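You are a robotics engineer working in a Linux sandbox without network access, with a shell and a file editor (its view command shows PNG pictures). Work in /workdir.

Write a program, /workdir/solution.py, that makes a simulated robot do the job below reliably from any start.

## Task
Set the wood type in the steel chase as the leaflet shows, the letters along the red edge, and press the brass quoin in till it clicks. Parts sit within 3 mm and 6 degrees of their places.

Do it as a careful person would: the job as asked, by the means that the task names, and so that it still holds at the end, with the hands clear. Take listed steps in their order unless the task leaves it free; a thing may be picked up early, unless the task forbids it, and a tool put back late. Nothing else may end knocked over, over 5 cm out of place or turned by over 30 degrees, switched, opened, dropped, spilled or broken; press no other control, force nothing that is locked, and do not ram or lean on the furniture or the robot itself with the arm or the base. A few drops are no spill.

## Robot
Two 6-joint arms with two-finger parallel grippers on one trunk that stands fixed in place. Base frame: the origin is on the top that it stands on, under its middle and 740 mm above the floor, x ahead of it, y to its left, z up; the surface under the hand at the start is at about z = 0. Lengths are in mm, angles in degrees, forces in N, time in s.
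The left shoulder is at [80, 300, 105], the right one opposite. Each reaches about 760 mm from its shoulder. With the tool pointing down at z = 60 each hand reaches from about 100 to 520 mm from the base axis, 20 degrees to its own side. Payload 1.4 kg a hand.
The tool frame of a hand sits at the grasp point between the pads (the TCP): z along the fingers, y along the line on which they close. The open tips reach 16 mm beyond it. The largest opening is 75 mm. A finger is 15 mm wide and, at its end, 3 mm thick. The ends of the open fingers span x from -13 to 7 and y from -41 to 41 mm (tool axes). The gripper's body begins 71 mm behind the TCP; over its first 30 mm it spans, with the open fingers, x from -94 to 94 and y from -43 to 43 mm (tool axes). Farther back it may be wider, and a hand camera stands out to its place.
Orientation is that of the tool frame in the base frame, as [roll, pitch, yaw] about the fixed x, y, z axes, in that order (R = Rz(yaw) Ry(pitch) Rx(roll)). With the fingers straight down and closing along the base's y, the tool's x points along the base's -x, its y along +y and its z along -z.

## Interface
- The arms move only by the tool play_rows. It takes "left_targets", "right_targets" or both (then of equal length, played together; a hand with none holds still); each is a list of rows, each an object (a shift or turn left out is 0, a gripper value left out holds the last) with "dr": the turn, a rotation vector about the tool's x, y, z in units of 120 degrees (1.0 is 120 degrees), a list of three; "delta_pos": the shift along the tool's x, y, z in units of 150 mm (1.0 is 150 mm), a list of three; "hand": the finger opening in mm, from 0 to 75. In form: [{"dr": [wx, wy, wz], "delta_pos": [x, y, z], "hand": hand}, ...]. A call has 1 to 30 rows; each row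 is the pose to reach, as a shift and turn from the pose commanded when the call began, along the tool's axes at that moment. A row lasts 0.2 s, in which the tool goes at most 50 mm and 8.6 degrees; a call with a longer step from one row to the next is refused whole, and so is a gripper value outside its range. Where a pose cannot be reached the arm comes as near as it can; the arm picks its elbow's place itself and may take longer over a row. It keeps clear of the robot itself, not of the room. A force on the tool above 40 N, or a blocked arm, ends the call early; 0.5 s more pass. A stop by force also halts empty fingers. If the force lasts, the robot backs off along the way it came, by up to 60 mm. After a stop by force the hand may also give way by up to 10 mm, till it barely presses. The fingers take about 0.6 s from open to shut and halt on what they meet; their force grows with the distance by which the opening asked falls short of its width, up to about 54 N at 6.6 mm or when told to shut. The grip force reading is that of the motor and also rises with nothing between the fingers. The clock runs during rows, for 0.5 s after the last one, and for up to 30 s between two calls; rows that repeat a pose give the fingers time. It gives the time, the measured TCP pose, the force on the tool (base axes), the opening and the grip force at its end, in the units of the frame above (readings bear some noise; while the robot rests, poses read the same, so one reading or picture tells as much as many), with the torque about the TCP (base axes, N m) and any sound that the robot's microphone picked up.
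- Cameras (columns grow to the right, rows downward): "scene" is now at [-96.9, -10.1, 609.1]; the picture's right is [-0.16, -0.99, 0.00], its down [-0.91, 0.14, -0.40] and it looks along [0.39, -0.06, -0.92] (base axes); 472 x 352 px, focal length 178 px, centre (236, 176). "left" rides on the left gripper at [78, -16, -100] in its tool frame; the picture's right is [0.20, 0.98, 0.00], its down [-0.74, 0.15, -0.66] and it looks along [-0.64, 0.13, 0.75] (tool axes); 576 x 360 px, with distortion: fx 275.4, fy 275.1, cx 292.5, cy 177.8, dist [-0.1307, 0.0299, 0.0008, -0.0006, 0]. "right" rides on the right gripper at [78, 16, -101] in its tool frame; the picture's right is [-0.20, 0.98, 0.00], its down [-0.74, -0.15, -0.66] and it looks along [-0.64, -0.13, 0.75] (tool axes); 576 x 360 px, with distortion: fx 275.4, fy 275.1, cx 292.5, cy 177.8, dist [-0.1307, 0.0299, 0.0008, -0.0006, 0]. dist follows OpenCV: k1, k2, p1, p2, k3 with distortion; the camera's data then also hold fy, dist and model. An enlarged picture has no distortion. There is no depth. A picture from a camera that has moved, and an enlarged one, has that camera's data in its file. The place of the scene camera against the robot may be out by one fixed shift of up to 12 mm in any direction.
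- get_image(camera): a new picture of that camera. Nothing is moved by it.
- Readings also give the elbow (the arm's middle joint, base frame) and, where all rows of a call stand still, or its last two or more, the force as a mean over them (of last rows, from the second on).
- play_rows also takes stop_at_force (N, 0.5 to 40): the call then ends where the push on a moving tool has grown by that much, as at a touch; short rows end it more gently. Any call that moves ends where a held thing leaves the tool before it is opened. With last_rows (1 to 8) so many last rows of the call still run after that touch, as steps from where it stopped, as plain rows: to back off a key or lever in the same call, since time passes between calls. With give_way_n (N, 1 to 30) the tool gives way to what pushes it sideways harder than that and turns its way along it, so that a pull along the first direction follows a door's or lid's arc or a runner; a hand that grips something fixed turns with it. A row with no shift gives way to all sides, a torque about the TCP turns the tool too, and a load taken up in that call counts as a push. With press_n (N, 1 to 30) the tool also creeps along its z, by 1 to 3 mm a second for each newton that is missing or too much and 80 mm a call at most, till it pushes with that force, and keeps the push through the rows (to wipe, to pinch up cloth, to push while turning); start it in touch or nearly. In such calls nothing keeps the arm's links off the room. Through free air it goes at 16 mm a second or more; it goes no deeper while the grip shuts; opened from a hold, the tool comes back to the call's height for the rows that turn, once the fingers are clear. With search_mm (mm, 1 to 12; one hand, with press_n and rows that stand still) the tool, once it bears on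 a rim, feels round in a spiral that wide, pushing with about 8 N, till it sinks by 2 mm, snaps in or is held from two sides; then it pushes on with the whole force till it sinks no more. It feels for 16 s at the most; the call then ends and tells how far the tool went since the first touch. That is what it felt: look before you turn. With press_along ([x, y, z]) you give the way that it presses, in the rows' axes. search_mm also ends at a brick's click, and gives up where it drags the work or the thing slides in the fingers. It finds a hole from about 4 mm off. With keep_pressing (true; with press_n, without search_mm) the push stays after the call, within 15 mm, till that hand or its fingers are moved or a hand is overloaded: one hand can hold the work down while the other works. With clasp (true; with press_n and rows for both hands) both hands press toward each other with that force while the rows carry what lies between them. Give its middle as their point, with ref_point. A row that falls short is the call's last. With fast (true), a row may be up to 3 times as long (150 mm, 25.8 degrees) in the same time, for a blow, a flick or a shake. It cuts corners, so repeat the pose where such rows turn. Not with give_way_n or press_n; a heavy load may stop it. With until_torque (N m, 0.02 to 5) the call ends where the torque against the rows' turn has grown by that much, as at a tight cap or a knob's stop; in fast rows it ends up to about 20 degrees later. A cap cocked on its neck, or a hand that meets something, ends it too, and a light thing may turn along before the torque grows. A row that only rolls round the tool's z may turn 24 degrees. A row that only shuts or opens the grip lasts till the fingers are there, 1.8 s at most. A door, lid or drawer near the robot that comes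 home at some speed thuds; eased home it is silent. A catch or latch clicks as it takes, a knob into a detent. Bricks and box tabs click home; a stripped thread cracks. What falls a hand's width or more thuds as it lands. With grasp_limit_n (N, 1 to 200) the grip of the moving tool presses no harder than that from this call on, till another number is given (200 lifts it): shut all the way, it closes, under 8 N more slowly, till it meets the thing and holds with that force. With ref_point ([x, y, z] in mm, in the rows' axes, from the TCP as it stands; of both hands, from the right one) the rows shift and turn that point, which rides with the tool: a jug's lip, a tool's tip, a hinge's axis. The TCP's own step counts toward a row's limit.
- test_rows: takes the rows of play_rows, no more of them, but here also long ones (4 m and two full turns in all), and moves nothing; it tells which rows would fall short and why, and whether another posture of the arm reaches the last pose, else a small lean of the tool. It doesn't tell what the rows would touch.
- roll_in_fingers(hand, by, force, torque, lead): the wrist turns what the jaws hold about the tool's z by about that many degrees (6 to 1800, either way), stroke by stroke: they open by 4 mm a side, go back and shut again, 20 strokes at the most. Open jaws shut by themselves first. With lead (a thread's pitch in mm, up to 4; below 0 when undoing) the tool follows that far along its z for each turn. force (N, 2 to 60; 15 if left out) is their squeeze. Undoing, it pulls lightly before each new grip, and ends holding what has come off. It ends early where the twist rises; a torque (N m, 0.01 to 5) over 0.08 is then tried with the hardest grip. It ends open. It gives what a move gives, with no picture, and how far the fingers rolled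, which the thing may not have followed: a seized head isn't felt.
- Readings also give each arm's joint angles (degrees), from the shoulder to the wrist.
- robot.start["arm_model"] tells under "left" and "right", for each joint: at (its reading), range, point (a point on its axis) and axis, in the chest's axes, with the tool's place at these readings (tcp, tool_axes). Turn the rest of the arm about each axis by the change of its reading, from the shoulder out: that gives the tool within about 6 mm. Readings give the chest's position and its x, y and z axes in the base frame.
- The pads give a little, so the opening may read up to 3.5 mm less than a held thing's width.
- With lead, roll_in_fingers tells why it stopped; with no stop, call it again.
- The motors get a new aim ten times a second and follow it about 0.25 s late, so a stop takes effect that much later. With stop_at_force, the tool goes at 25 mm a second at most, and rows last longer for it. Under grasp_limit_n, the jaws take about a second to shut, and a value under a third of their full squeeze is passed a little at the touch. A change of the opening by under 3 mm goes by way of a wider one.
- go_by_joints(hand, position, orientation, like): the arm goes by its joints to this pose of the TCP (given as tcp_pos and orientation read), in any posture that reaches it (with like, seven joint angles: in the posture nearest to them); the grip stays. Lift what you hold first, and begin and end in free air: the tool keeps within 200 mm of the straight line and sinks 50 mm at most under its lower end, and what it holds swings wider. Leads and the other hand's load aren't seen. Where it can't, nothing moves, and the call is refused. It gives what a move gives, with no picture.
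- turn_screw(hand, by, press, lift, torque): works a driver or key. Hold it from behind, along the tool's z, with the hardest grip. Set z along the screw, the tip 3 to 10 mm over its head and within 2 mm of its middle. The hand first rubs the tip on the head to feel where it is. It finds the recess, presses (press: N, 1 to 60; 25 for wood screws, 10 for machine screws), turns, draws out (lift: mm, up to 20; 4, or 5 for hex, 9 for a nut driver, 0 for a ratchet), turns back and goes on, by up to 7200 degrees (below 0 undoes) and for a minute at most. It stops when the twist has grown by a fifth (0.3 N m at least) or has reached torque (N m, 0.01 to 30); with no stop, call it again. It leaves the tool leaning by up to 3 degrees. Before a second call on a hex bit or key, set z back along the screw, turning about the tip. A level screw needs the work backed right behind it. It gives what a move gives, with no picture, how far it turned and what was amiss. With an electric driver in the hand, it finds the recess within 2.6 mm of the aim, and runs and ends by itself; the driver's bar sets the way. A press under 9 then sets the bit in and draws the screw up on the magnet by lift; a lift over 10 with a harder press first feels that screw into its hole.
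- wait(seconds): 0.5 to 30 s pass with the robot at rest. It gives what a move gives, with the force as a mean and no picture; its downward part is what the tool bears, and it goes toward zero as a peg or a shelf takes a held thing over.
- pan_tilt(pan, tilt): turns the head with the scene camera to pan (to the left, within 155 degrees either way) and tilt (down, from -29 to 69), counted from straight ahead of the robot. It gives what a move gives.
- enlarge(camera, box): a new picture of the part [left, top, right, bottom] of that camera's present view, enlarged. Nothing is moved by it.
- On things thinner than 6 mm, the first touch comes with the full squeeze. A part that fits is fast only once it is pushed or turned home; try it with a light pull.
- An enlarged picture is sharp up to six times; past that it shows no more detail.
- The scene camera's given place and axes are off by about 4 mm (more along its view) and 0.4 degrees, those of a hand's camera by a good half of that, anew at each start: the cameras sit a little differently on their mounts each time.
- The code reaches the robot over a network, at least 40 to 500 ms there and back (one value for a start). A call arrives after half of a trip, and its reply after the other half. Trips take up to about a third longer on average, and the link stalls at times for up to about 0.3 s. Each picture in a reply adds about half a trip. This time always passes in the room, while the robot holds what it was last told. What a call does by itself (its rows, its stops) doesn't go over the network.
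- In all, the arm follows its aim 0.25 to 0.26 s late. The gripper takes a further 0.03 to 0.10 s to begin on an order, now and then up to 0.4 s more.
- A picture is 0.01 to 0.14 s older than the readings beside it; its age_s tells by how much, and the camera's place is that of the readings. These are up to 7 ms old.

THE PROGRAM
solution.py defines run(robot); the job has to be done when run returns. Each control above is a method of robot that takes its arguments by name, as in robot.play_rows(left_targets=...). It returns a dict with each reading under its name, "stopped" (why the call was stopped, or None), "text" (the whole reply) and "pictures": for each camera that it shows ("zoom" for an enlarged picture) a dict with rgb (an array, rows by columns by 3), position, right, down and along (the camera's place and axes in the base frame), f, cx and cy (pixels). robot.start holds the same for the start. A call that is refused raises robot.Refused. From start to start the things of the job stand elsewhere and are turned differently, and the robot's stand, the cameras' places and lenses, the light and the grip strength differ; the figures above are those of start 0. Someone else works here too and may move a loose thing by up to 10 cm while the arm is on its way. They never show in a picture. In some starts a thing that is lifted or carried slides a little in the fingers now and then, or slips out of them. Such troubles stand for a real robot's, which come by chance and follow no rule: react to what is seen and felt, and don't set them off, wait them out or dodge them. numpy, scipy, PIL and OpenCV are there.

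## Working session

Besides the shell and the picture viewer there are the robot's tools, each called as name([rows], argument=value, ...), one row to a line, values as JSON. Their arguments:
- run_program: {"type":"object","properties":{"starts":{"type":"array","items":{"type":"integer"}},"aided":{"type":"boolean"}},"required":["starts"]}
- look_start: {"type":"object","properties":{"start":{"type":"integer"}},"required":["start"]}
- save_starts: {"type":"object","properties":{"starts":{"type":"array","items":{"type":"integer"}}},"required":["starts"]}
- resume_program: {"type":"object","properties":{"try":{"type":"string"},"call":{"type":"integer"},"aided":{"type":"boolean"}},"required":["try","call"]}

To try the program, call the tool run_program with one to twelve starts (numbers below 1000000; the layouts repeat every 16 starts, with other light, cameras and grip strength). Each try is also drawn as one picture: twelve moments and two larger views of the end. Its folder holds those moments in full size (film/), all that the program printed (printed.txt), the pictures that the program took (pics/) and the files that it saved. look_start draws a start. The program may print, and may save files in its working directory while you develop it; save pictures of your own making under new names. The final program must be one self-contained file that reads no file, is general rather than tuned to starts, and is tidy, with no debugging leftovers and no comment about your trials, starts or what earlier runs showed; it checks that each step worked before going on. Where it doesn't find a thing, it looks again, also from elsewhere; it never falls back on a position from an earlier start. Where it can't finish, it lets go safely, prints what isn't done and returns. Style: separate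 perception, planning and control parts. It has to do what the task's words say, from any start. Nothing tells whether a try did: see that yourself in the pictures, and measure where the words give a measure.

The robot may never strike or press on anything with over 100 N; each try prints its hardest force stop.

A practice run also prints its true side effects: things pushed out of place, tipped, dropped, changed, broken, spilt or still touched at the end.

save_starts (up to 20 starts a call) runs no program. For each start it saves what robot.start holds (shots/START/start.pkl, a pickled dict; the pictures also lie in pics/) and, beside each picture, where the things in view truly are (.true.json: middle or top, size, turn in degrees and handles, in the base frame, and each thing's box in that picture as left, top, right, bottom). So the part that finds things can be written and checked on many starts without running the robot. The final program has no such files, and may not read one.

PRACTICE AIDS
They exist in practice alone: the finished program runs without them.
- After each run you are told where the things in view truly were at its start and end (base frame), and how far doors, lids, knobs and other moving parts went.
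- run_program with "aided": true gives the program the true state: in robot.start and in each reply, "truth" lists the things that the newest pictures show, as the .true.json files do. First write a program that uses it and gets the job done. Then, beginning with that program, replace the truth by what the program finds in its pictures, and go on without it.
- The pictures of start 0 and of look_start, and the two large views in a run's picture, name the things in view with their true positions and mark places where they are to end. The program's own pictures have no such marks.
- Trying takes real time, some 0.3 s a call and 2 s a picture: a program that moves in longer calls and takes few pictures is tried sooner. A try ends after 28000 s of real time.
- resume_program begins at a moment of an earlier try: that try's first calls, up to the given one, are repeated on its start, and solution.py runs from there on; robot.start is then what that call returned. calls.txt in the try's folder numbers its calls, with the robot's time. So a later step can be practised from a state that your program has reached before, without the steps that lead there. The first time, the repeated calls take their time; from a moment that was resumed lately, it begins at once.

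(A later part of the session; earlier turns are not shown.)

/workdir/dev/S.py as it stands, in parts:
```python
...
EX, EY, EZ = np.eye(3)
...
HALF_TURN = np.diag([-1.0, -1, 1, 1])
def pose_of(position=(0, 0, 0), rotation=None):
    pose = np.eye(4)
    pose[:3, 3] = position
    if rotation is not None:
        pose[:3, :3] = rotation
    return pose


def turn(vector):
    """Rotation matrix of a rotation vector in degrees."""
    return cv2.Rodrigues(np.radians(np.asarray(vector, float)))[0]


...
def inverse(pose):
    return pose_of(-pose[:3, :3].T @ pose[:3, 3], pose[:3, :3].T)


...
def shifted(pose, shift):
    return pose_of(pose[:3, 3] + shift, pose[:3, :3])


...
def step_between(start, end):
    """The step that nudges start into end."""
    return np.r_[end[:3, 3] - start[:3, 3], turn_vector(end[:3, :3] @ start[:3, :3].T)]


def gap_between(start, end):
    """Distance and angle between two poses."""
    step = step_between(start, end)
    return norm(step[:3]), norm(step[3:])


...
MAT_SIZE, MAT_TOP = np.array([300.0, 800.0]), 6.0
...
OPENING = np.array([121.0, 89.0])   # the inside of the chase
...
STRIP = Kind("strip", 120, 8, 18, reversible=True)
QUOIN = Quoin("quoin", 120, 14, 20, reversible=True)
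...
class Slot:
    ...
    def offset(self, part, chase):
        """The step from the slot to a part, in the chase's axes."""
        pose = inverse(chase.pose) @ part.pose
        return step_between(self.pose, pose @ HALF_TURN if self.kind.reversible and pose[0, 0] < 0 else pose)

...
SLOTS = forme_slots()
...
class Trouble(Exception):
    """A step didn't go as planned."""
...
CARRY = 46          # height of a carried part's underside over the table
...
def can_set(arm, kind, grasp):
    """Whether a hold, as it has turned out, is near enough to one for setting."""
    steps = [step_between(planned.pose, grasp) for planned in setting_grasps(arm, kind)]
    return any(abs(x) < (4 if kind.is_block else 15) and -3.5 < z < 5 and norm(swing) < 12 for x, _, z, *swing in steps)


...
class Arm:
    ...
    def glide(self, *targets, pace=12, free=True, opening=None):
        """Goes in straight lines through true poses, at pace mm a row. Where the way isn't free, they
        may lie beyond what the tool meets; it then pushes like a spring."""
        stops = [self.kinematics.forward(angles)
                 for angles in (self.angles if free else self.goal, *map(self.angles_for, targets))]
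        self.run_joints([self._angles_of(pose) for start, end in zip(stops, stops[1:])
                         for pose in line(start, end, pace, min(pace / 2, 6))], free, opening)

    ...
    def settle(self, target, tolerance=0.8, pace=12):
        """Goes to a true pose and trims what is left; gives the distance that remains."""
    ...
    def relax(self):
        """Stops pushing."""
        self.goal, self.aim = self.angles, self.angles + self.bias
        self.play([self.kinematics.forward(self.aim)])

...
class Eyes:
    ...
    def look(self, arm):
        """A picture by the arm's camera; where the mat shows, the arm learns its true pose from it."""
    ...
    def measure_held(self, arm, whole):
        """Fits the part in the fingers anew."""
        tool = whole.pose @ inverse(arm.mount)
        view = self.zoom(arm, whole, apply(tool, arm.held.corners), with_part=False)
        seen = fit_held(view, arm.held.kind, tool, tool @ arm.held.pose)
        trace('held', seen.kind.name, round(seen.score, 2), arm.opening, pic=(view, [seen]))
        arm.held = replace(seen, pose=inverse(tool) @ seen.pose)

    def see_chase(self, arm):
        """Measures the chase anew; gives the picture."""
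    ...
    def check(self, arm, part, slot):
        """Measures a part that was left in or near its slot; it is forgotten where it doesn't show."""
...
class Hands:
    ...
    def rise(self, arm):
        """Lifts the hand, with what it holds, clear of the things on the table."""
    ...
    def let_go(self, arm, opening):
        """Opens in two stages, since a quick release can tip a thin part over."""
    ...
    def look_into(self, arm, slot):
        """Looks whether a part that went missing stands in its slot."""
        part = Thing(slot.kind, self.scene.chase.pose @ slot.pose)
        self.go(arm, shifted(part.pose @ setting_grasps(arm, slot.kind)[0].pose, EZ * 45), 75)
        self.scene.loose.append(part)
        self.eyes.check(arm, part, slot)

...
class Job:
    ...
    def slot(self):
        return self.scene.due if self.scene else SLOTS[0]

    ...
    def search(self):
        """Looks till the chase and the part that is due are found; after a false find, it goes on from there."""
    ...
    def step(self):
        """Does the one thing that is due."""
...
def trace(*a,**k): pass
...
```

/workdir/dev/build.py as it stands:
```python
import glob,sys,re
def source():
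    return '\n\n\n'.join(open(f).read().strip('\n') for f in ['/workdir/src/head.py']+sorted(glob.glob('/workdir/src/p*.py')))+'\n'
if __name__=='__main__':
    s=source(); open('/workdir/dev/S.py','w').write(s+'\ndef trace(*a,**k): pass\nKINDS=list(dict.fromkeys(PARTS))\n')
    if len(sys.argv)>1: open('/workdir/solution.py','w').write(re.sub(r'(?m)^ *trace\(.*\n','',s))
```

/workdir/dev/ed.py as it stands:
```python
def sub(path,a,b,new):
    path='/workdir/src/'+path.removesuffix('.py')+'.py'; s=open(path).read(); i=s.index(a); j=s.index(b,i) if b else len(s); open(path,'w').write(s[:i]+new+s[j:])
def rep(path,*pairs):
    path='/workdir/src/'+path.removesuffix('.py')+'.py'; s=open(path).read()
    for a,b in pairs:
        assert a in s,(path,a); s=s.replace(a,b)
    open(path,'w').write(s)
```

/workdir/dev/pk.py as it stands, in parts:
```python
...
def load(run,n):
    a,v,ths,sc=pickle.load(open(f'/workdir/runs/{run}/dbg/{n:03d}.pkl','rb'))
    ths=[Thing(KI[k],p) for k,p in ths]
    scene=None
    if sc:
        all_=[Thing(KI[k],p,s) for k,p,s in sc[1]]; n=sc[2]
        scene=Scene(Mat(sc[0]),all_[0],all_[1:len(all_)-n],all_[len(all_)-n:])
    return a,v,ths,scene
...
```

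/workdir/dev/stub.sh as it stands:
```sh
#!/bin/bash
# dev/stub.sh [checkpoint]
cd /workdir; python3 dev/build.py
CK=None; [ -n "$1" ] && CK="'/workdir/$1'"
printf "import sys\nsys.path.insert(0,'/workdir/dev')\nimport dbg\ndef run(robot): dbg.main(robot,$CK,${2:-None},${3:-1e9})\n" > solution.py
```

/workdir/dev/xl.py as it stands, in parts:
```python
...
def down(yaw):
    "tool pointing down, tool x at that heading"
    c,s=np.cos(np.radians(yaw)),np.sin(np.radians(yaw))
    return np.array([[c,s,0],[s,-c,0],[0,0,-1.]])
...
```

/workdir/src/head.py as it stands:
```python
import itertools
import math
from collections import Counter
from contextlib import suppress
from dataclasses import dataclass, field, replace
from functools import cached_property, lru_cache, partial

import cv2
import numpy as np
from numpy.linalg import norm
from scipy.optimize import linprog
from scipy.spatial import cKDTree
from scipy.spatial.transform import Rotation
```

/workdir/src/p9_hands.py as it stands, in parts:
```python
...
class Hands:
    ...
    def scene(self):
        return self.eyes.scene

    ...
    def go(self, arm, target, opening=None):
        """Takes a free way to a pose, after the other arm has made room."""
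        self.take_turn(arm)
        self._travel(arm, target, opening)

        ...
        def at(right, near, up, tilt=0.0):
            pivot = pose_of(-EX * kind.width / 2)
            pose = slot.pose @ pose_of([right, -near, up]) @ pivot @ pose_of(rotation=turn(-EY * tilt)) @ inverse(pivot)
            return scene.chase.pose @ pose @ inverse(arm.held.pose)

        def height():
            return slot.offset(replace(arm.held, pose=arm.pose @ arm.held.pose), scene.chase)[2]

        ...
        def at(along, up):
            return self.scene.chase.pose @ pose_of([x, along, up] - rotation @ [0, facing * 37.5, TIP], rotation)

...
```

```bash
cd /workdir; grep -n "SET_TIPS =\|^CARRY" src/*.py; ls runs/051_start123/pics | tail -150 | head -0; python3 - <<'E'
import sys; sys.path.insert(0,'dev')
import pickle, cv2, numpy as np, S
ims=[]
for r,n in (('051_start123',103),('052_start123',4)):
    a,v,th,sc=pickle.load(open(f'runs/{r}/dbg/{n:03d}.pkl','rb'))
    im=v.rgb[...,::-1].astype(np.float32)
    im=(255*(im/255)**0.6).astype(np.uint8)
    ims.append(cv2.resize(im[0:220,130:400],None,fx=3,fy=3,interpolation=cv2.INTER_CUBIC))
cv2.imwrite('pics/a.png',np.hstack(ims))
E
```

```text
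src/p6_plans.py:5:CARRY = 46          # height of a carried part's underside over the table
src/p6_plans.py:8:SET_TIPS = 12       # height of the fingertips on a part that is to be set: they clear the chase
```

View /workdir/pics/a.png

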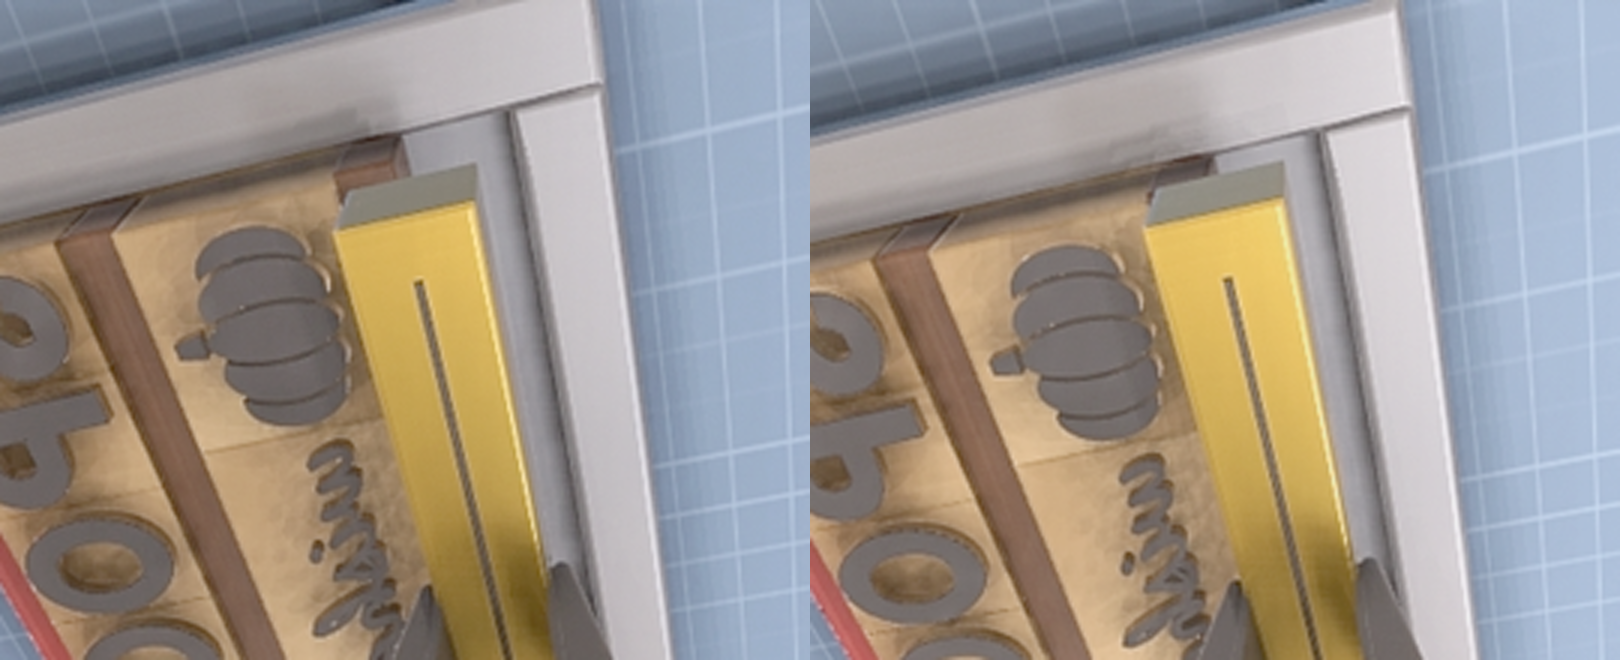

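```bash
cd /workdir; cat > solution.py <<'E'
import sys
sys.path.insert(0,'/workdir/dev')
import cv2
def run(robot):
    s=robot.start
    print({k:v for k,v in s.items() if k.startswith('right')})
    for c in ('right','scene'):
        r=robot.get_image(camera=c)
        cv2.imwrite(c+'_now.png',r['pictures'][c]['rgb'][...,::-1])
    for t in r.get('truth',[]):
        if 'strip' in str(t) or 'quoin' in str(t) or 'chase' in str(t): print(t)
    r=robot.enlarge(camera='right',box=[150,0,450,190]); cv2.imwrite('zoom_now.png',r['pictures']['zoom']['rgb'][...,::-1])
E
```

```text
(no output)
```

resume_program(try="051_start123", call=687, aided=true)

```text
start 123: the program ran to its end; ended at 1104 s after 3 calls; force stops 0; side effects: ty quoin is still touched; picture: runs/053_start123/film.png
truly, at the start (base frame, mm): letter y block middle [436.0, -162.0, 18.0], turned -166.0 degrees; letter k block middle [178.0, 23.0, 18.0], turned -37.0 degrees; letter o block middle [450.0, -58.0, 18.0], turned 107.0 degrees; letter o block middle [169.0, -167.0, 18.0], turned 145.0 degrees; letter p block middle [386.0, 128.0, 18.0], turned 155.0 degrees; bat block middle [95.0, -157.0, 12.0], turned 150.0 degrees; word block middle [324.0, 62.0, 18.0], turned 102.0 degrees; pumpkin block middle [312.0, -461.0, 18.0], turned 173.0 degrees; spacing strip middle [336.0, 237.0, 15.0], turned 76.0 degrees; spacing strip middle [357.0, -259.0, 15.0], turned -5.0 degrees; spring quoin middle [169.0, 243.0, 16.0], turned -142.0 degrees; type project board middle [315.0, -105.0, 3.0], turned -90.0 degrees; steel chase middle [265.0, -105.0, 12.0], turned -90.0 degrees; type leaflet middle [592.0, -116.0, 133.0], turned -90.0 degrees
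truly, at the end (base frame, mm): letter y block middle [297.0, -56.0, 21.0], turned -90.0 degrees; letter k block middle [297.0, -78.0, 21.0], turned -90.0 degrees; letter o block middle [297.0, -120.0, 21.0], turned 90.0 degrees; letter o block middle [297.0, -99.0, 21.0], turned -90.0 degrees; letter p block middle [297.0, -139.0, 21.0], turned -90.0 degrees; letter s block middle [297.0, -157.0, 21.0], turned -90.0 degrees; bat block middle [260.0, -63.0, 21.0], turned -90.0 degrees; word block middle [260.0, -107.0, 21.0], turned -90.0 degrees; pumpkin block middle [260.0, -149.0, 21.0], turned -90.0 degrees; spacing strip middle [241.0, -105.0, 18.0], turned -90.0 degrees; spacing strip middle [279.0, -105.0, 18.0], turned 90.0 degrees; spring quoin middle [232.0, -111.0, 36.0], turned -90.0 degrees; steel chase middle [267.0, -105.0, 12.0], turned -90.0 degrees; type project board middle [315.0, -105.0, 3.0], turned -90.0 degrees; type leaflet middle [592.0, -116.0, 133.0], turned -90.0 degrees
{'right_tcp_pos': [239.0, -127.3, 59.4], 'right_orientation': [179.0, -8.2, -89.7], 'right_ft_force': [-1.0, 0.3, 7.4], 'right_moment': [0.18, -0.05, 0.01], 'right_opening': 13.2, 'right_gripper_force': 56.1, 'right_joint angles': [52.9, 10.6, 0.0, 110.1, 66.4, 94.2, -37.0], 'right_elbow': [102.0, -244.9, 364.2], "right joints allow a turn about the tool's z of": [160.0, -80.0]}
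{'name': 'spacing strip', 'centre': [241.0, -105.0, 18.0], 'size': [120.0, 8.0, 18.0], 'yaw': -90.0, 'tilt': 5, 'foot_top_z': [9.0, 27.0]}
{'name': 'spacing strip', 'centre': [279.0, -105.0, 18.0], 'size': [120.0, 8.0, 18.0], 'yaw': 90.0, 'tilt': 0, 'foot_top_z': [9.0, 27.0]}
{'name': 'spring quoin', 'centre': [232.0, -111.0, 36.0], 'size': [120.0, 14.0, 20.0], 'yaw': -90.0, 'tilt': 0, 'foot_top_z': [26.0, 47.0]}
{'name': 'steel chase', 'centre': [267.0, -105.0, 12.0], 'size': [147.0, 115.0, 12.0], 'yaw': -90.0, 'tilt': 0, 'foot_top_z': [6.0, 18.0]}
```

```bash
cd /workdir; python3 - <<'E'
import re,glob,numpy as np
rows={}
for f in sorted(glob.glob('runs/04[1-6]_start*/trace.txt')+glob.glob('runs/051*/trace.txt')):
    L=open(f).read().split('\n'); n=0; name=None
    for i,l in enumerate(L):
        m=re.search(r'step (\d+) (\w+)',l)
        if m: n=int(m.group(1))
        if ' down ' in l:
            v=[float(x) for x in re.findall(r'-?\d+\.\d*',l.split('down')[1])]
            c=next((x for x in L[i:i+8] if 'check' in x),None)
            w=[float(x) for x in re.findall(r'-?\d+\.\d*',c.split('[')[2])] if c else [np.nan]*6
            rows.setdefault(n,[]).append((v[1],w[1],v[2],f.split('/')[1]))
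for n in (6,7,8,9,10,11):
    a=np.array([r[:3] for r in rows[n]]); print(n,len(a),'est',np.round(np.percentile(a[:,0],[0,5,25,50,75,95,100]),1),'seen',np.round(np.nanpercentile(a[:,1],[0,5,25,50,75,95,100]),1))
print(sorted(rows[10])[-5:],sorted(rows[10])[:3])
import collections
P=[]
for f in sorted(glob.glob('runs/04[1-6]_start*/trace.txt')+glob.glob('runs/051*/trace.txt')):
    L=open(f).read().split('\n')
    for i,l in enumerate(L):
        if ' pushed ' in l:
            v=[float(x) for x in re.findall(r'-?\d+\.\d*',l.split('pushed')[1])]
            st=next(x for x in L[i::-1] if ' step ' in x)
            P.append((v[2],f.split('/')[1],st,L[i-1][:80]))
print(len(P)); [print(p) for p in sorted(P)[-8:]]
E
```

```text
6 36 est [-12.3 -12.2 -11.4 -10.6 -10.   -9.2  -8.4] seen [-13.8 -13.  -11.8 -10.6 -10.1  -9.5  -8.3]
7 36 est [-11.6 -11.4 -10.3  -9.4  -9.2  -8.6  -8.5] seen [-12.8 -11.7 -11.2 -10.   -9.5  -8.6  -7.5]
8 36 est [-11.1 -10.8  -9.9  -9.4  -8.9  -8.2  -8. ] seen [-12.2 -11.2 -10.5 -10.   -9.   -8.3  -7.9]
9 35 est [-11.4 -11.1 -10.4  -9.7  -9.3  -8.5  -8.4] seen [-12.1 -11.8 -10.9 -10.1  -9.3  -8.4  -8.2]
10 36 est [-9.8 -9.3 -8.8 -8.2 -7.2 -6.6 -5.2] seen [-12.2 -10.8  -9.4  -8.8  -7.9  -7.2  -6.7]
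11 36 est [-8.9 -1.6 -0.9 -0.4 -0.1  0.4  0.6] seen [-7.5 -1.7 -1.3 -1.1 -0.6 -0.1  2.4]
[(-6.9, -7.2, 0.2, '041_start95'), (-6.9, -6.7, -1.5, '046_start116'), (-6.7, -7.4, -0.8, '043_start108'), (-6.4, -7.2, 0.0, '044_start114'), (-5.2, -9.1, 1.2, '046_start121')] [(-9.8, -9.3, -0.2, '044_start110'), (-9.6, -12.2, 0.5, '051_start124'), (-9.2, -11.0, -0.7, '051_start122')]
186
(1.6, '044_start115', '[464] step 8 word 10.7 0 ', '[475]    settle 2 [ 0.2 -0.4  0.  -0.2  0.3 -0. ] ')
(1.7, '042_start102', '[525] step 8 word 10.0 0 ', '[531]    settle 0 [ 0.6  0.   1.1 -0.2  0.2 -0.2] ')
(1.8, '044_start114', '[388] step 7 bat 11.3 0 ', '[395]    settle 1 [ 0.2  0.5 -1.7  0.1  0.   0.1] ')
(1.9, '041_start93', '[489] step 8 word 10.5 0 ', '[497]    settle 2 [-0.4  0.2 -0.7  0.1 -0.4  0.3] ')
(2.0, '051_start127', '[462] step 10 strip 10.2 0 ', '[474]    settle 3 [ 0.1  0.  -1.1  0.3 -0.1 -0. ] ')
(2.9, '046_start121', '[1008] step 10 strip 5.7 1 ', '[1017]    settle 1 [-0.3  0.5 -1.4  0.3  0.  -0. ] ')
(3.7, '046_start121', '[865] step 10 strip 9.1 0 ', '[874]    settle 3 [-0.2 -0.7  4.9 -0.1 -0.2 -0.1] ')
(14.6, '051_start123', '[491] step 8 word 10.0 0 ', '[504]    settle 3 [ 3.2  2.9  8.   0.6 -0.6  0.1] ')
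```

```bash
cd /workdir; python3 - <<'E'
import sys; sys.path.insert(0,'dev')
from ed import rep
rep('p7_arm',('''        """Goes to a true pose and trims what is left; gives the distance that remains."""
''','''        """Goes to a true pose and trims what is left, unless the hand has landed on something.
        Gives the distance that remains."""
'''),('''            step = step_between(self.pose, target)
            if norm(step[:2]) > 2.5 + tolerance''','''            step = step_between(self.pose, target)
            if step[2] < -4 and self.force[2] > 3.5:
                trace('LANDED', step.round(1), self.force)
                break
            if norm(step[:2]) > 2.5 + tolerance'''))
rep('p9_hands',('''        def height():
            return slot.offset(replace(arm.held, pose=arm.pose @ arm.held.pose), scene.chase)[2]
''','''        def offset():
            return slot.offset(replace(arm.held, pose=arm.pose @ arm.held.pose), scene.chase)
'''),('''            arm.settle(at(side + attempt, gap, 27, tilt))
            arm.settle(at(side + attempt, gap, level, tilt), pace=5)
            if height() <''','''            if kind is QUOIN:       # its foot passes the strip's top with a wide berth
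                arm.settle(at(side + attempt, gap + 4, 27, tilt))
                arm.settle(at(side + attempt, gap + 4, 12.5, tilt), 1.5, pace=5)
                arm.glide(at(side + attempt, gap, 12.5, tilt), pace=2)
            else:
                arm.settle(at(side + attempt, gap, 27, tilt))
            arm.settle(at(side + attempt, gap, level, tilt), pace=5)
            if height() <'''),('height()','offset()[2]'),
("trace('down', slot.offset(replace(arm.held, pose=arm.pose @ arm.held.pose), scene.chase).round(1), arm.force)","trace('down', offset().round(1), arm.force)"),
('''            trace('to edge', slot.offset(replace(arm.held, pose=arm.pose @ arm.held.pose), scene.chase).round(1), arm.force)
''','''            trace('to edge', offset().round(1), arm.force)
        elif kind is STRIP and offset()[1] > -6.8:      # the far finger needs room to open
            arm.glide(at(0, 2 * gap + offset()[1], -1), pace=2, free=False)
            trace('WIDER', offset().round(1), arm.force)
'''),
('''        self.go(arm, at(y - 3, 38), 75)
        self.eyes.look(arm)
        arm.settle(at(y - 3, 29))
        arm.settle(at(y - 3, WALL + 3), pace=5)
        arm.glide(at(min(y + 0.5, home), 7.5), at(home + 2.5, 7.5), pace=2, free=False)
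        trace('pushed', step_between(at(home, 7.5), arm.pose).round(1), arm.force)
        arm.glide(at(home - 3, 8), at(home - 3, 28), at(home - 3, 52), pace=6, free=False)
        part.pose = self.scene.chase.pose @ slot.pose
''','''        self.go(arm, at(y - 8, 38), 75)
        self.eyes.look(arm)
        arm.settle(at(y - 8, 29))
        if arm.settle(at(y - 3, WALL + 3), pace=5) < 4:
            arm.glide(at(min(y + 0.5, home), 7.5), at(home + 2.5, 7.5), pace=2, free=False)
            trace('pushed', step_between(at(home, 7.5), arm.pose).round(1), arm.force)
            arm.glide(at(home - 3, 8), at(home - 3, 28), at(home - 3, 52), pace=6, free=False)
            part.pose = self.scene.chase.pose @ slot.pose
        else:
            arm.glide(shifted(arm.pose, EZ * 35), pace=6)
'''))
E
sed -n '/def set_part/,/def look_into/p' src/p9_hands.py; cat dev/sum.sh
```

```text
    def set_part(self, arm, slot):
        """Stands the held part in the chase, against its left neighbour."""
        kind, scene = slot.kind, self.scene
        if kind.reversible and arm.held.pose[0, 0] * arm.outward > 0:
            arm.held.pose = arm.held.pose @ HALF_TURN
        side, gap = self.SIDE_GAPS[slot.row], self.ROW_GAPS[slot.row]
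        if kind.is_block and slot.pose[0, 3] - kind.width / 2 > 1 - OPENING[0] / 2:
            side += max(SLOTS[len(scene.placed) - 1].offset(scene.placed[-1], scene.chase)[0], 0)

        def at(right, near, up, tilt=0.0):
            pivot = pose_of(-EX * kind.width / 2)
            pose = slot.pose @ pose_of([right, -near, up]) @ pivot @ pose_of(rotation=turn(-EY * tilt)) @ inverse(pivot)
            return scene.chase.pose @ pose @ inverse(arm.held.pose)

        def offset():
            return slot.offset(replace(arm.held, pose=arm.pose @ arm.held.pose), scene.chase)

        for each in self.arms:
            each.heard = []
        for attempt in range(3):
            self.go(arm, at(side, gap, CARRY - MAT_TOP))
            self.eyes.measure_held(arm, self.eyes.see_chase(arm))
            if arm.held.score < 0.4 or not can_set(arm, kind, inverse(arm.held.pose)):
                raise Trouble(f"the {kind.name} has shifted in the fingers")
            if gap_between(arm.pose, at(side, gap, CARRY - MAT_TOP))[0] > 15:
                continue
            level, tilt = (12 if slot.ends_row else 4.5, 0) if kind.is_block else (3, 5)
            if kind is QUOIN:       # its foot passes the strip's top with a wide berth
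                arm.settle(at(side + attempt, gap + 4, 27, tilt))
                arm.settle(at(side + attempt, gap + 4, 12.5, tilt), 1.5, pace=5)
                arm.glide(at(side + attempt, gap, 12.5, tilt), pace=2)
            else:
                arm.settle(at(side + attempt, gap, 27, tilt))
            arm.settle(at(side + attempt, gap, level, tilt), pace=5)
            if offset()[2] < level + tilt + 4:
                arm.glide(at(-3, gap, level, tilt), at(-2.5, gap, level), at(-1.5, gap, -4), pace=2, free=False)
                for right, up in ((-2.5, -9), (0, -14)):
                    if offset()[2] > (7 if kind is QUOIN else 1.5):
                        trace('deeper', round(offset()[2], 1), arm.force)
                        arm.glide(at(right, gap, up), pace=2, free=False)
                trace('down', offset().round(1), arm.force)
                if offset()[2] < (9 if kind is QUOIN else 3.5):
                    break
            arm.relax()
            self.rise(arm)
        else:
            raise Trouble(f"the {kind.name} doesn't go into its place")
        if not slot.row:
            arm.glide(at(-1.5, gap, -1), at(-1.5, -2, -1), pace=2, free=False)
            trace('to edge', offset().round(1), arm.force)
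        elif kind is STRIP and offset()[1] > -6.8:      # the far finger needs room to open
            arm.glide(at(0, 2 * gap + offset()[1], -1), pace=2, free=False)
            trace('WIDER', offset().round(1), arm.force)
        part = self.let_go(arm, kind.depth + 7)
        arm.glide(shifted(arm.pose, EZ * 40), pace=20)
        self.eyes.check(arm, part, slot)

    def look_into(self, arm, slot):
#!/bin/bash
cd /workdir; date
for r in runs/$1_*; do echo "== $r: moves $(grep -c '== move' $r/trace.txt)"; grep -n "TROUBLE\|STOP\|NOT LOCATED\|nudged" $r/trace.txt | cut -c1-200 | head -${2:-12}; done
```

```bash
cd /workdir; python3 - <<'E'
import sys; sys.path.insert(0,'dev')
from ed import sub
sub('p9_hands','    def set_part(self, arm, slot):','    def look_into(self','''    def _by_slot(self, arm, slot, right, near, up, tilt=0.0):
        """The tool's pose that has the held part so far off its slot, with its right end raised by a tilt."""
        pivot = pose_of(-EX * slot.kind.width / 2)
        pose = slot.pose @ pose_of([right, -near, up]) @ pivot @ pose_of(rotation=turn(-EY * tilt)) @ inverse(pivot)
        return self.scene.chase.pose @ pose @ inverse(arm.held.pose)

    def _off_slot(self, arm, slot):
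        """The step from a slot to the held part."""
        return slot.offset(replace(arm.held, pose=arm.pose @ arm.held.pose), self.scene.chase)

    def _lower(self, arm, slot, side, gap):
        """Lowers the held part beside its slot and slides it to the left; tells whether it got down."""
        kind, at, offset = slot.kind, partial(self._by_slot, arm, slot), partial(self._off_slot, arm, slot)
        level, tilt = (12 if slot.ends_row else 4.5, 0) if kind.is_block else (3, 5)
        if kind is QUOIN:       # its foot passes the strip's top with a wide berth
            arm.settle(at(side, gap + 4, 27, tilt))
            arm.settle(at(side, gap + 4, 12.5, tilt), 1.5, pace=5)
            arm.glide(at(side, gap, 12.5, tilt), pace=2)
        else:
            arm.settle(at(side, gap, 27, tilt))
        arm.settle(at(side, gap, level, tilt), pace=5)
        if offset()[2] > level + tilt + 4:
            return False
        arm.glide(at(-3, gap, level, tilt), at(-2.5, gap, level), at(-1.5, gap, -4), pace=2, free=False)
        for right, up in ((-2.5, -9), (0, -14)):
            if offset()[2] > (7 if kind is QUOIN else 1.5):
                trace('deeper', round(offset()[2], 1), arm.force)
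                arm.glide(at(right, gap, up), pace=2, free=False)
        trace('down', offset().round(1), arm.force)
        return offset()[2] < (9 if kind is QUOIN else 3.5)

    def set_part(self, arm, slot):
        """Stands the held part in the chase, against its left neighbour."""
        kind, scene, at = slot.kind, self.scene, partial(self._by_slot, arm, slot)
        if kind.reversible and arm.held.pose[0, 0] * arm.outward > 0:
            arm.held.pose = arm.held.pose @ HALF_TURN
        side, gap = self.SIDE_GAPS[slot.row], self.ROW_GAPS[slot.row]
        if kind.is_block and slot.pose[0, 3] - kind.width / 2 > 1 - OPENING[0] / 2:
            side += max(SLOTS[len(scene.placed) - 1].offset(scene.placed[-1], scene.chase)[0], 0)
        for each in self.arms:
            each.heard = []
        for extra in range(3):
            self.go(arm, at(side, gap, CARRY - MAT_TOP))
            self.eyes.measure_held(arm, self.eyes.see_chase(arm))
            if arm.held.score < 0.4 or not can_set(arm, kind, inverse(arm.held.pose)):
                raise Trouble(f"the {kind.name} has shifted in the fingers")
            if gap_between(arm.pose, at(side, gap, CARRY - MAT_TOP))[0] > 15:
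                continue
            if self._lower(arm, slot, side + extra, gap):
                break
            arm.relax()
            self.rise(arm)
        else:
            raise Trouble(f"the {kind.name} doesn't go into its place")
        room = -self._off_slot(arm, slot)[1]
        if not slot.row:
            arm.glide(at(-1.5, gap, -1), at(-1.5, -2, -1), pace=2, free=False)
        elif kind is STRIP and room < 6.8:      # the far finger needs more to open
            arm.glide(at(0, 2 * gap - room, -1), pace=2, free=False)
            trace('WIDER', room, self._off_slot(arm, slot).round(1), arm.force)
        part = self.let_go(arm, kind.depth + 7)
        arm.glide(shifted(arm.pose, EZ * 40), pace=20)
        self.eyes.check(arm, part, slot)

''')
E
sed -i 's/TROUBLE\\|STOP/LANDED\\|WIDER\\|TROUBLE\\|STOP/' dev/sum.sh; python3 dev/build.py x; python3 dev/lint.py; cp solution.py keep/solution_054.py; dev/stub.sh
```

```text
2777 lines; over 120: 24 over 130: 4 max 139
['    if np.trace(doubt) < 2.5 ** 2 and norm((view.eye - expected)[:2]) < 3.5:']
```

run_program(starts=[123,128,129,130,131,132])

```text
start 123: the program ran to its end; ended at 1152 s after 720 calls; force stops 0; side effects: none; picture: runs/054_start123/film.png
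truly, at the start (base frame, mm): letter y block middle [436.0, -162.0, 18.0], turned -166.0 degrees; letter k block middle [178.0, 23.0, 18.0], turned -37.0 degrees; letter o block middle [450.0, -58.0, 18.0], turned 107.0 degrees; letter o block middle [169.0, -167.0, 18.0], turned 145.0 degrees; letter p block middle [386.0, 128.0, 18.0], turned 155.0 degrees; bat block middle [95.0, -157.0, 12.0], turned 150.0 degrees; word block middle [324.0, 62.0, 18.0], turned 102.0 degrees; pumpkin block middle [312.0, -461.0, 18.0], turned 173.0 degrees; spacing strip middle [336.0, 237.0, 15.0], turned 76.0 degrees; spacing strip middle [357.0, -259.0, 15.0], turned -5.0 degrees; spring quoin middle [169.0, 243.0, 16.0], turned -142.0 degrees; type project board middle [315.0, -105.0, 3.0], turned -90.0 degrees; steel chase middle [265.0, -105.0, 12.0], turned -90.0 degrees; type leaflet middle [592.0, -116.0, 133.0], turned -90.0 degrees
truly, at the end (base frame, mm): letter y block middle [297.0, -56.0, 21.0], turned -90.0 degrees; letter k block middle [297.0, -78.0, 21.0], turned -90.0 degrees; letter o block middle [297.0, -120.0, 21.0], turned 90.0 degrees; letter o block middle [297.0, -99.0, 21.0], turned -90.0 degrees; letter p block middle [297.0, -139.0, 21.0], turned -90.0 degrees; letter s block middle [297.0, -157.0, 21.0], turned -90.0 degrees; bat block middle [260.0, -63.0, 21.0], turned -90.0 degrees; word block middle [260.0, -107.0, 21.0], turned -90.0 degrees; pumpkin block middle [260.0, -149.0, 21.0], turned -90.0 degrees; spacing strip middle [241.0, -105.0, 18.0], turned 90.0 degrees; spacing strip middle [279.0, -105.0, 18.0], turned 90.0 degrees; spring quoin middle [229.0, -105.0, 19.0], turned 90.0 degrees; steel chase middle [266.0, -105.0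, 12.0], turned -90.0 degrees; type project board middle [315.0, -105.0, 3.0], turned -90.0 degrees; type leaflet middle [592.0, -116.0, 133.0], turned -90.0 degrees
The forme is set, and the quoin has clicked.
calls 720 cpu 57 MB 531

start 128: the program ran to its end; ended at 1025 s after 775 calls; force stops 0; side effects: none; picture: runs/054_start128/film.png
truly, at the start (base frame, mm): letter y block middle [425.0, -210.0, 18.0], turned 26.0 degrees; letter k block middle [179.0, 131.0, 18.0], turned 104.0 degrees; letter o block middle [151.0, -305.0, 12.0], turned 167.0 degrees; letter o block middle [112.0, -38.0, 12.0], turned -54.0 degrees; letter p block middle [158.0, -235.0, 16.0], turned 141.0 degrees; letter s block middle [429.0, -263.0, 18.0], turned -133.0 degrees; bat block middle [281.0, -292.0, 18.0], turned -113.0 degrees; word block middle [309.0, 249.0, 18.0], turned 72.0 degrees; pumpkin block middle [221.0, -211.0, 18.0], turned -4.0 degrees; spacing strip middle [420.0, 65.0, 15.0], turned 176.0 degrees; spacing strip middle [340.0, -438.0, 15.0], turned 130.0 degrees; spring quoin middle [168.0, 65.0, 16.0], turned 33.0 degrees; type project board middle [315.0, -105.0, 3.0], turned -90.0 degrees; steel chase middle [265.0, -105.0, 12.0], turned -90.0 degrees; type leaflet middle [590.0, -105.0, 133.0], turned -90.0 degrees
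truly, at the end (base frame, mm): letter y block middle [296.0, -56.0, 21.0], turned -90.0 degrees; letter k block middle [296.0, -78.0, 21.0], turned -90.0 degrees; letter o block middle [296.0, -119.0, 21.0], turned -90.0 degrees; letter o block middle [296.0, -99.0, 21.0], turned -90.0 degrees; letter p block middle [296.0, -138.0, 21.0], turned -90.0 degrees; letter s block middle [296.0, -157.0, 21.0], turned -90.0 degrees; bat block middle [259.0, -62.0, 21.0], turned -90.0 degrees; word block middle [259.0, -107.0, 21.0], turned -90.0 degrees; pumpkin block middle [259.0, -150.0, 21.0], turned -90.0 degrees; spacing strip middle [278.0, -105.0, 18.0], turned 90.0 degrees; spacing strip middle [240.0, -105.0, 18.0], turned -90.0 degrees; spring quoin middle [228.0, -105.0, 19.0], turned 90.0 degrees; steel chase middle [265.0, -105.0, 12.0], turned -90.0 degrees; type project board middle [315.0, -105.0, 3.0], turned -90.0 degrees; type leaflet middle [590.0, -105.0, 133.0], turned -90.0 degrees
Going on after this: the O has shifted in the fingers.
The forme is set, and the quoin has clicked.
calls 775 cpu 61 MB 536

start 129: the program ran to its end; ended at 657 s after 629 calls; force stops 0; side effects: none; picture: runs/054_start129/film.png
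truly, at the start (base frame, mm): letter y block middle [249.0, -539.0, 18.0], turned 99.0 degrees; letter k block middle [148.0, -66.0, 14.0], turned -154.0 degrees; letter o block middle [383.0, -344.0, 18.0], turned 9.0 degrees; letter o block middle [358.0, -141.0, 18.0], turned -159.0 degrees; letter p block middle [432.0, -221.0, 18.0], turned -84.0 degrees; letter s block middle [433.0, -163.0, 18.0], turned -175.0 degrees; bat block middle [171.0, -480.0, 18.0], turned -148.0 degrees; word block middle [196.0, 183.0, 18.0], turned -168.0 degrees; pumpkin block middle [332.0, -400.0, 18.0], turned -91.0 degrees; spacing strip middle [421.0, -24.0, 15.0], turned -54.0 degrees; spacing strip middle [409.0, -456.0, 15.0], turned 43.0 degrees; spring quoin middle [157.0, 65.0, 14.0], turned -73.0 degrees; type project board middle [315.0, -205.0, 3.0], turned -90.0 degrees; type leaflet middle [592.0, -245.0, 133.0], turned -90.0 degrees; steel chase middle [265.0, -205.0, 12.0], turned -90.0 degrees
truly, at the end (base frame, mm): letter y block middle [297.0, -156.0, 21.0], turned -90.0 degrees; letter k block middle [297.0, -178.0, 21.0], turned -90.0 degrees; letter o block middle [297.0, -219.0, 21.0], turned 90.0 degrees; letter o block middle [297.0, -199.0, 21.0], turned -90.0 degrees; letter p block middle [297.0, -238.0, 21.0], turned -90.0 degrees; letter s block middle [297.0, -256.0, 21.0], turned -90.0 degrees; bat block middle [260.0, -162.0, 21.0], turned -90.0 degrees; word block middle [260.0, -207.0, 21.0], turned -90.0 degrees; pumpkin block middle [260.0, -250.0, 21.0], turned -90.0 degrees; spacing strip middle [279.0, -205.0, 18.0], turned -90.0 degrees; spacing strip middle [241.0, -204.0, 18.0], turned 90.0 degrees; spring quoin middle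 [229.0, -205.0, 19.0], turned -90.0 degrees; steel chase middle [266.0, -205.0, 12.0], turned -90.0 degrees; type project board middle [315.0, -205.0, 3.0], turned -90.0 degrees; type leaflet middle [592.0, -245.0, 133.0], turned -90.0 degrees
The forme is set, and the quoin has clicked.
calls 629 cpu 54 MB 568

start 130: the program ran to its end; ended at 834 s after 699 calls; force stops 0; side effects: none; picture: runs/054_start130/film.png
truly, at the start (base frame, mm): letter y block middle [266.0, -288.0, 18.0], turned 27.0 degrees; letter k block middle [262.0, 213.0, 18.0], turned -52.0 degrees; letter o block middle [158.0, -101.0, 16.0], turned -49.0 degrees; letter o block middle [182.0, 231.0, 18.0], turned -104.0 degrees; letter p block middle [365.0, 112.0, 18.0], turned -170.0 degrees; letter s block middle [107.0, -129.0, 12.0], turned -63.0 degrees; bat block middle [112.0, 33.0, 12.0], turned 25.0 degrees; word block middle [451.0, -17.0, 18.0], turned 82.0 degrees; pumpkin block middle [444.0, -93.0, 18.0], turned 172.0 degrees; spacing strip middle [383.0, 208.0, 15.0], turned 136.0 degrees; spacing strip middle [136.0, -207.0, 13.0], turned 27.0 degrees; spring quoin middle [301.0, 353.0, 16.0], turned -174.0 degrees; type project board middle [315.0, -5.0, 3.0], turned -90.0 degrees; steel chase middle [265.0, -5.0, 12.0], turned -90.0 degrees; type leaflet middle [590.0, -5.0, 133.0], turned -90.0 degrees
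truly, at the end (base frame, mm): letter y block middle [296.0, 44.0, 21.0], turned -90.0 degrees; letter k block middle [296.0, 22.0, 21.0], turned -90.0 degrees; letter o block middle [296.0, 1.0, 21.0], turned -90.0 degrees; letter o block middle [296.0, -19.0, 21.0], turned -90.0 degrees; letter p block middle [296.0, -39.0, 21.0], turned -90.0 degrees; letter s block middle [296.0, -57.0, 21.0], turned -90.0 degrees; bat block middle [259.0, 38.0, 21.0], turned -90.0 degrees; word block middle [259.0, -7.0, 21.0], turned -90.0 degrees; pumpkin block middle [259.0, -49.0, 21.0], turned -90.0 degrees; spacing strip middle [278.0, -4.0, 18.0], turned 90.0 degrees; spacing strip middle [240.0, -4.0, 18.0], turned -90.0 degrees; spring quoin middle [228.0, -5.0, 19.0], turned 90.0 degrees; steel chase middle [265.0, -5.0, 12.0], turned -90.0 degrees; type project board middle [315.0, -5.0, 3.0], turned -90.0 degrees
Going on after this: the S has shifted in the fingers.
The forme is set, and the quoin has clicked.
calls 699 cpu 49 MB 529

start 131: the program ran to its end; ended at 680 s after 592 calls; force stops 0; side effects: none; picture: runs/054_start131/film.png
truly, at the start (base frame, mm): letter y block middle [292.0, -177.0, 18.0], turned -9.0 degrees; letter k block middle [211.0, 257.0, 18.0], turned 167.0 degrees; letter o block middle [382.0, -312.0, 18.0], turned -150.0 degrees; letter o block middle [367.0, 46.0, 18.0], turned 156.0 degrees; letter p block middle [296.0, 404.0, 15.0], turned 152.0 degrees; letter s block middle [386.0, -193.0, 18.0], turned -127.0 degrees; bat block middle [442.0, -229.0, 18.0], turned -83.0 degrees; word block middle [252.0, 172.0, 18.0], turned 63.0 degrees; pumpkin block middle [147.0, -1.0, 15.0],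 turned -41.0 degrees; spacing strip middle [403.0, 197.0, 15.0], turned 2.0 degrees; spacing strip middle [142.0, -193.0, 12.0], turned -67.0 degrees; spring quoin middle [234.0, 330.0, 16.0], turned 16.0 degrees; type project board middle [315.0, -5.0, 3.0], turned -90.0 degrees; steel chase middle [265.0, -5.0, 12.0], turned -90.0 degrees; type leaflet middle [582.0, 1.0, 133.0], turned -89.0 degrees
truly, at the end (base frame, mm): letter y block middle [296.0, 44.0, 21.0], turned -90.0 degrees; letter k block middle [296.0, 22.0, 21.0], turned -90.0 degrees; letter o block middle [296.0, -19.0, 21.0], turned -90.0 degrees; letter o block middle [296.0, 1.0, 21.0], turned 90.0 degrees; letter p block middle [296.0, -38.0, 21.0], turned -90.0 degrees; letter s block middle [296.0, -56.0, 21.0], turned -90.0 degrees; bat block middle [259.0, 38.0, 21.0], turned -90.0 degrees; word block middle [259.0, -7.0, 21.0], turned -90.0 degrees; pumpkin block middle [259.0, -49.0, 21.0], turned -90.0 degrees; spacing strip middle [278.0, -5.0, 18.0], turned -90.0 degrees; spacing strip middle [240.0, -5.0, 18.0], turned -90.0 degrees; spring quoin middle [228.0, -5.0, 19.0], turned -90.0 degrees; steel chase middle [265.0, -5.0, 12.0], turned -90.0 degrees; type project board middle [315.0, -5.0, 3.0], turned -90.0 degrees
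The forme is set, and the quoin has clicked.
calls 592 cpu 49 MB 529

start 132: the program ran to its end; ended at 964 s after 663 calls; force stops 0; side effects: none; picture: runs/054_start132/film.png
truly, at the start (base frame, mm): letter y block middle [169.0, 238.0, 18.0], turned 28.0 degrees; letter k block middle [451.0, -35.0, 18.0], turned 105.0 degrees; letter o block middle [152.0, 106.0, 15.0], turned 80.0 degrees; letter p block middle [348.0, 303.0, 18.0], turned -113.0 degrees; letter s block middle [432.0, 96.0, 18.0], turned 1.0 degrees; bat block middle [318.0, -166.0, 18.0], turned -4.0 degrees; word block middle [419.0, 330.0, 18.0], turned -133.0 degrees; pumpkin block middle [171.0, -229.0, 18.0], turned 14.0 degrees; spacing strip middle [308.0, 493.0, 15.0], turned -110.0 degrees; spacing strip middle [366.0, 113.0, 15.0], turned -114.0 degrees; spring quoin middle [364.0, 452.0, 16.0], turned 94.0 degrees; type project board middle [315.0, 95.0, 3.0], turned -90.0 degrees; steel chase middle [265.0, 95.0, 12.0], turned -90.0 degrees; type leaflet middle [590.0, 86.0, 133.0], turned -92.0 degrees
truly, at the end (base frame, mm): letter y block middle [296.0, 144.0, 21.0], turned -90.0 degrees; letter k block middle [296.0, 122.0, 21.0], turned -90.0 degrees; letter o block middle [296.0, 101.0, 21.0], turned 90.0 degrees; letter o block middle [296.0, 81.0, 21.0], turned 90.0 degrees; letter p block middle [296.0, 61.0, 21.0], turned -90.0 degrees; letter s block middle [296.0, 43.0, 21.0], turned -90.0 degrees; bat block middle [259.0, 138.0, 21.0], turned -90.0 degrees; word block middle [259.0, 93.0, 21.0], turned -90.0 degrees; pumpkin block middle [259.0, 51.0, 21.0], turned -90.0 degrees; spacing strip middle [240.0, 95.0,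 18.0], turned 90.0 degrees; spacing strip middle [278.0, 95.0, 18.0], turned -90.0 degrees; spring quoin middle [228.0, 95.0, 19.0], turned -90.0 degrees; steel chase middle [265.0, 95.0, 12.0], turned -90.0 degrees; type project board middle [315.0, 95.0, 3.0], turned -90.0 degrees
The forme is set, and the quoin has clicked.
calls 663 cpu 57 MB 568
```

```bash
cd /workdir; dev/sum.sh 054; for r in runs/054_*; do echo "$r: "; awk '/held quoin/{s=""} /held quoin/{f=1} f&&/settle|deeper|down/{s=s" | "$0} /check quoin/{if(f){print s" "$0; exit}}' $r/trace.txt | sed 's/  */ /g' | cut -c1-330; grep -B1 " pushed " $r/trace.txt | grep settle | sed 's/  */ /g' | cut -d'[' -f3 | cut -d' ' -f1-4 | tr '\n' ';'; echo; done
```

```text
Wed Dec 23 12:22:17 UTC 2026
== runs/054_start123: moves 24
== runs/054_start128: moves 25
141:[265] TROUBLE the O has shifted in the fingers 
== runs/054_start129: moves 17
55:[189] look right NOT LOCATED 
== runs/054_start130: moves 24
169:[256] TROUBLE the S has shifted in the fingers 
== runs/054_start131: moves 17
321:[526] WIDER 5.986708205267803 [ 1.3 -9.2  1.2  0.3 -0.5 -0.3] [ 0.1 -0.3 -0.5] 
== runs/054_start132: moves 20
runs/054_start123: 
 | [697] settle 2 [ 0.4 0.7 -0.8 -0.3 -0.1 -0.3] | [699] settle 1 [-0. -0.1 -1.1 -0. -0.1 0.1] | [705] settle 3 [-1.1 0.6 -1.8 0.1 -0.1 0. ] | [706] down [-0.8 -1.7 2.5 -0.3 -0.4 -0. ] [-0.7 0.9 8.1] [712] check quoin 0.74 [ 0. -1.5 6. 0. 0. -0.1] #106
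 0.3 0.1 1.7;-0.6 0.1 0. -0.2;-0.5 0.6 -1. -0.2; 0.1 0.1 0.3;-0.1 -0.6 -0.9 -0.3;
runs/054_start128: 
 | [754] settle 3 [ 0.9 0.4 -0. -0.2 0.1 -0.2] | [755] settle 0 [-0.1 -0.1 0.8 -0.5 0.3 -0.1] | [760] settle 3 [ 0. -0.3 -1.7 -0. -0.2 -0.1] | [761] down [-2.1 -0.4 2.7 0.4 -0.5 0.4] [0.1 2.2 7.1] [767] check quoin 0.66 [-0. -1.8 6. 0. 0. -0.1] #111
-0.1 -0.1 -2.3 -0.2;-0.6 -0.1 -0.3 0.1; 0.4 0.1 0.9; 0.4 0.3 -1.1; 1. -0.1 -1.4;
runs/054_start129: 
 | [607] settle 3 [ 0.7 0.3 0.1 -0.5 -0. 0.3] | [608] settle 0 [ 0.8 0.3 -0.9 -0.1 -0. 0.2] | [612] settle 2 [-0.6 -0.1 -1. -0.2 0.4 -0.1] | [613] down [-0.4 -1.3 2.9 0. -0.8 0. ] [-1.9 0.7 8. ] [619] check quoin 0.73 [ 0. -1.1 2.5 0. 0. -0.4] #96
-0.2 0.3 -0.2 -0.1;-0. -0.3 -1.2 -0.3;-0.6 -0.1 -1.1 -0.2;-0.2 -0.4 -0.7 -0.; 0.3 -0. -0.6;
runs/054_start130: 
 | [676] settle 3 [-0. -0.4 -2.1 0.2 -0.2 0. ] | [677] settle 0 [-0.6 0.3 -1.2 0.4 0.2 0. ] | [683] settle 3 [-1.1 0.5 -1.5 0.3 0.1 -0.2] | [684] down [ 0.9 -0.2 4.9 0.5 -1.3 0. ] [0.3 0.5 4.9] [690] check quoin 0.69 [ 0. -0. 0. 0.1 -0. 0.1] #107
-0.2 0. -0.4 -0.1;-0.5 0.6 -0. 0.; 0.8 1.2 0.1;-0. -0.4 -1.8 -0.3; 0.1 -0.3 -0.3;
runs/054_start131: 
 | [571] settle 1 [-0. 0.2 -0.9 -0. 0.1 0. ] | [573] settle 1 [ 0.3 0.8 -2. 0.2 -0. 0.1] | [576] settle 1 [ 0.3 -0.2 -0.3 -0.3 0.1 -0. ] | [577] down [ 1.8 0.1 1.1 -0.3 -1.5 0.4] [-0.2 -0.8 3.1] [583] check quoin 0.73 [ 0. -1. 2.5 0. 0.1 0.6] #91
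-0.3 0.4 -0.2 0.2; 0.2 -0.7 -1.5; 0.7 0.2 -0.8;-0.7 0.3 0.9 0.1; 0.2 -0.1 0.7;
runs/054_start132: 
 | [645] settle 0 [-0.3 0.4 -0.1 0.3 0. -0.3] | [647] settle 1 [ 1. 0.9 -0.4 -0.1 0.1 0.1] | [649] settle 0 [ 0.1 0.6 -0.9 0.3 0.1 -0.1] | [650] down [-1.4 0.2 4.2 0.5 -0.9 0.3] [-1.1 -0.6 7.7] [656] check quoin 0.66 [-0. -0.9 2.5 0. 0. 0.4] #96
 0.2 -0.4 -1.1;-0.4 0.6 -1.6 0.3;-0.5 0.2 0.1 0.2; 0.7 -0.2 -0.5;-0.8 -0. -0.3 0.3;
```

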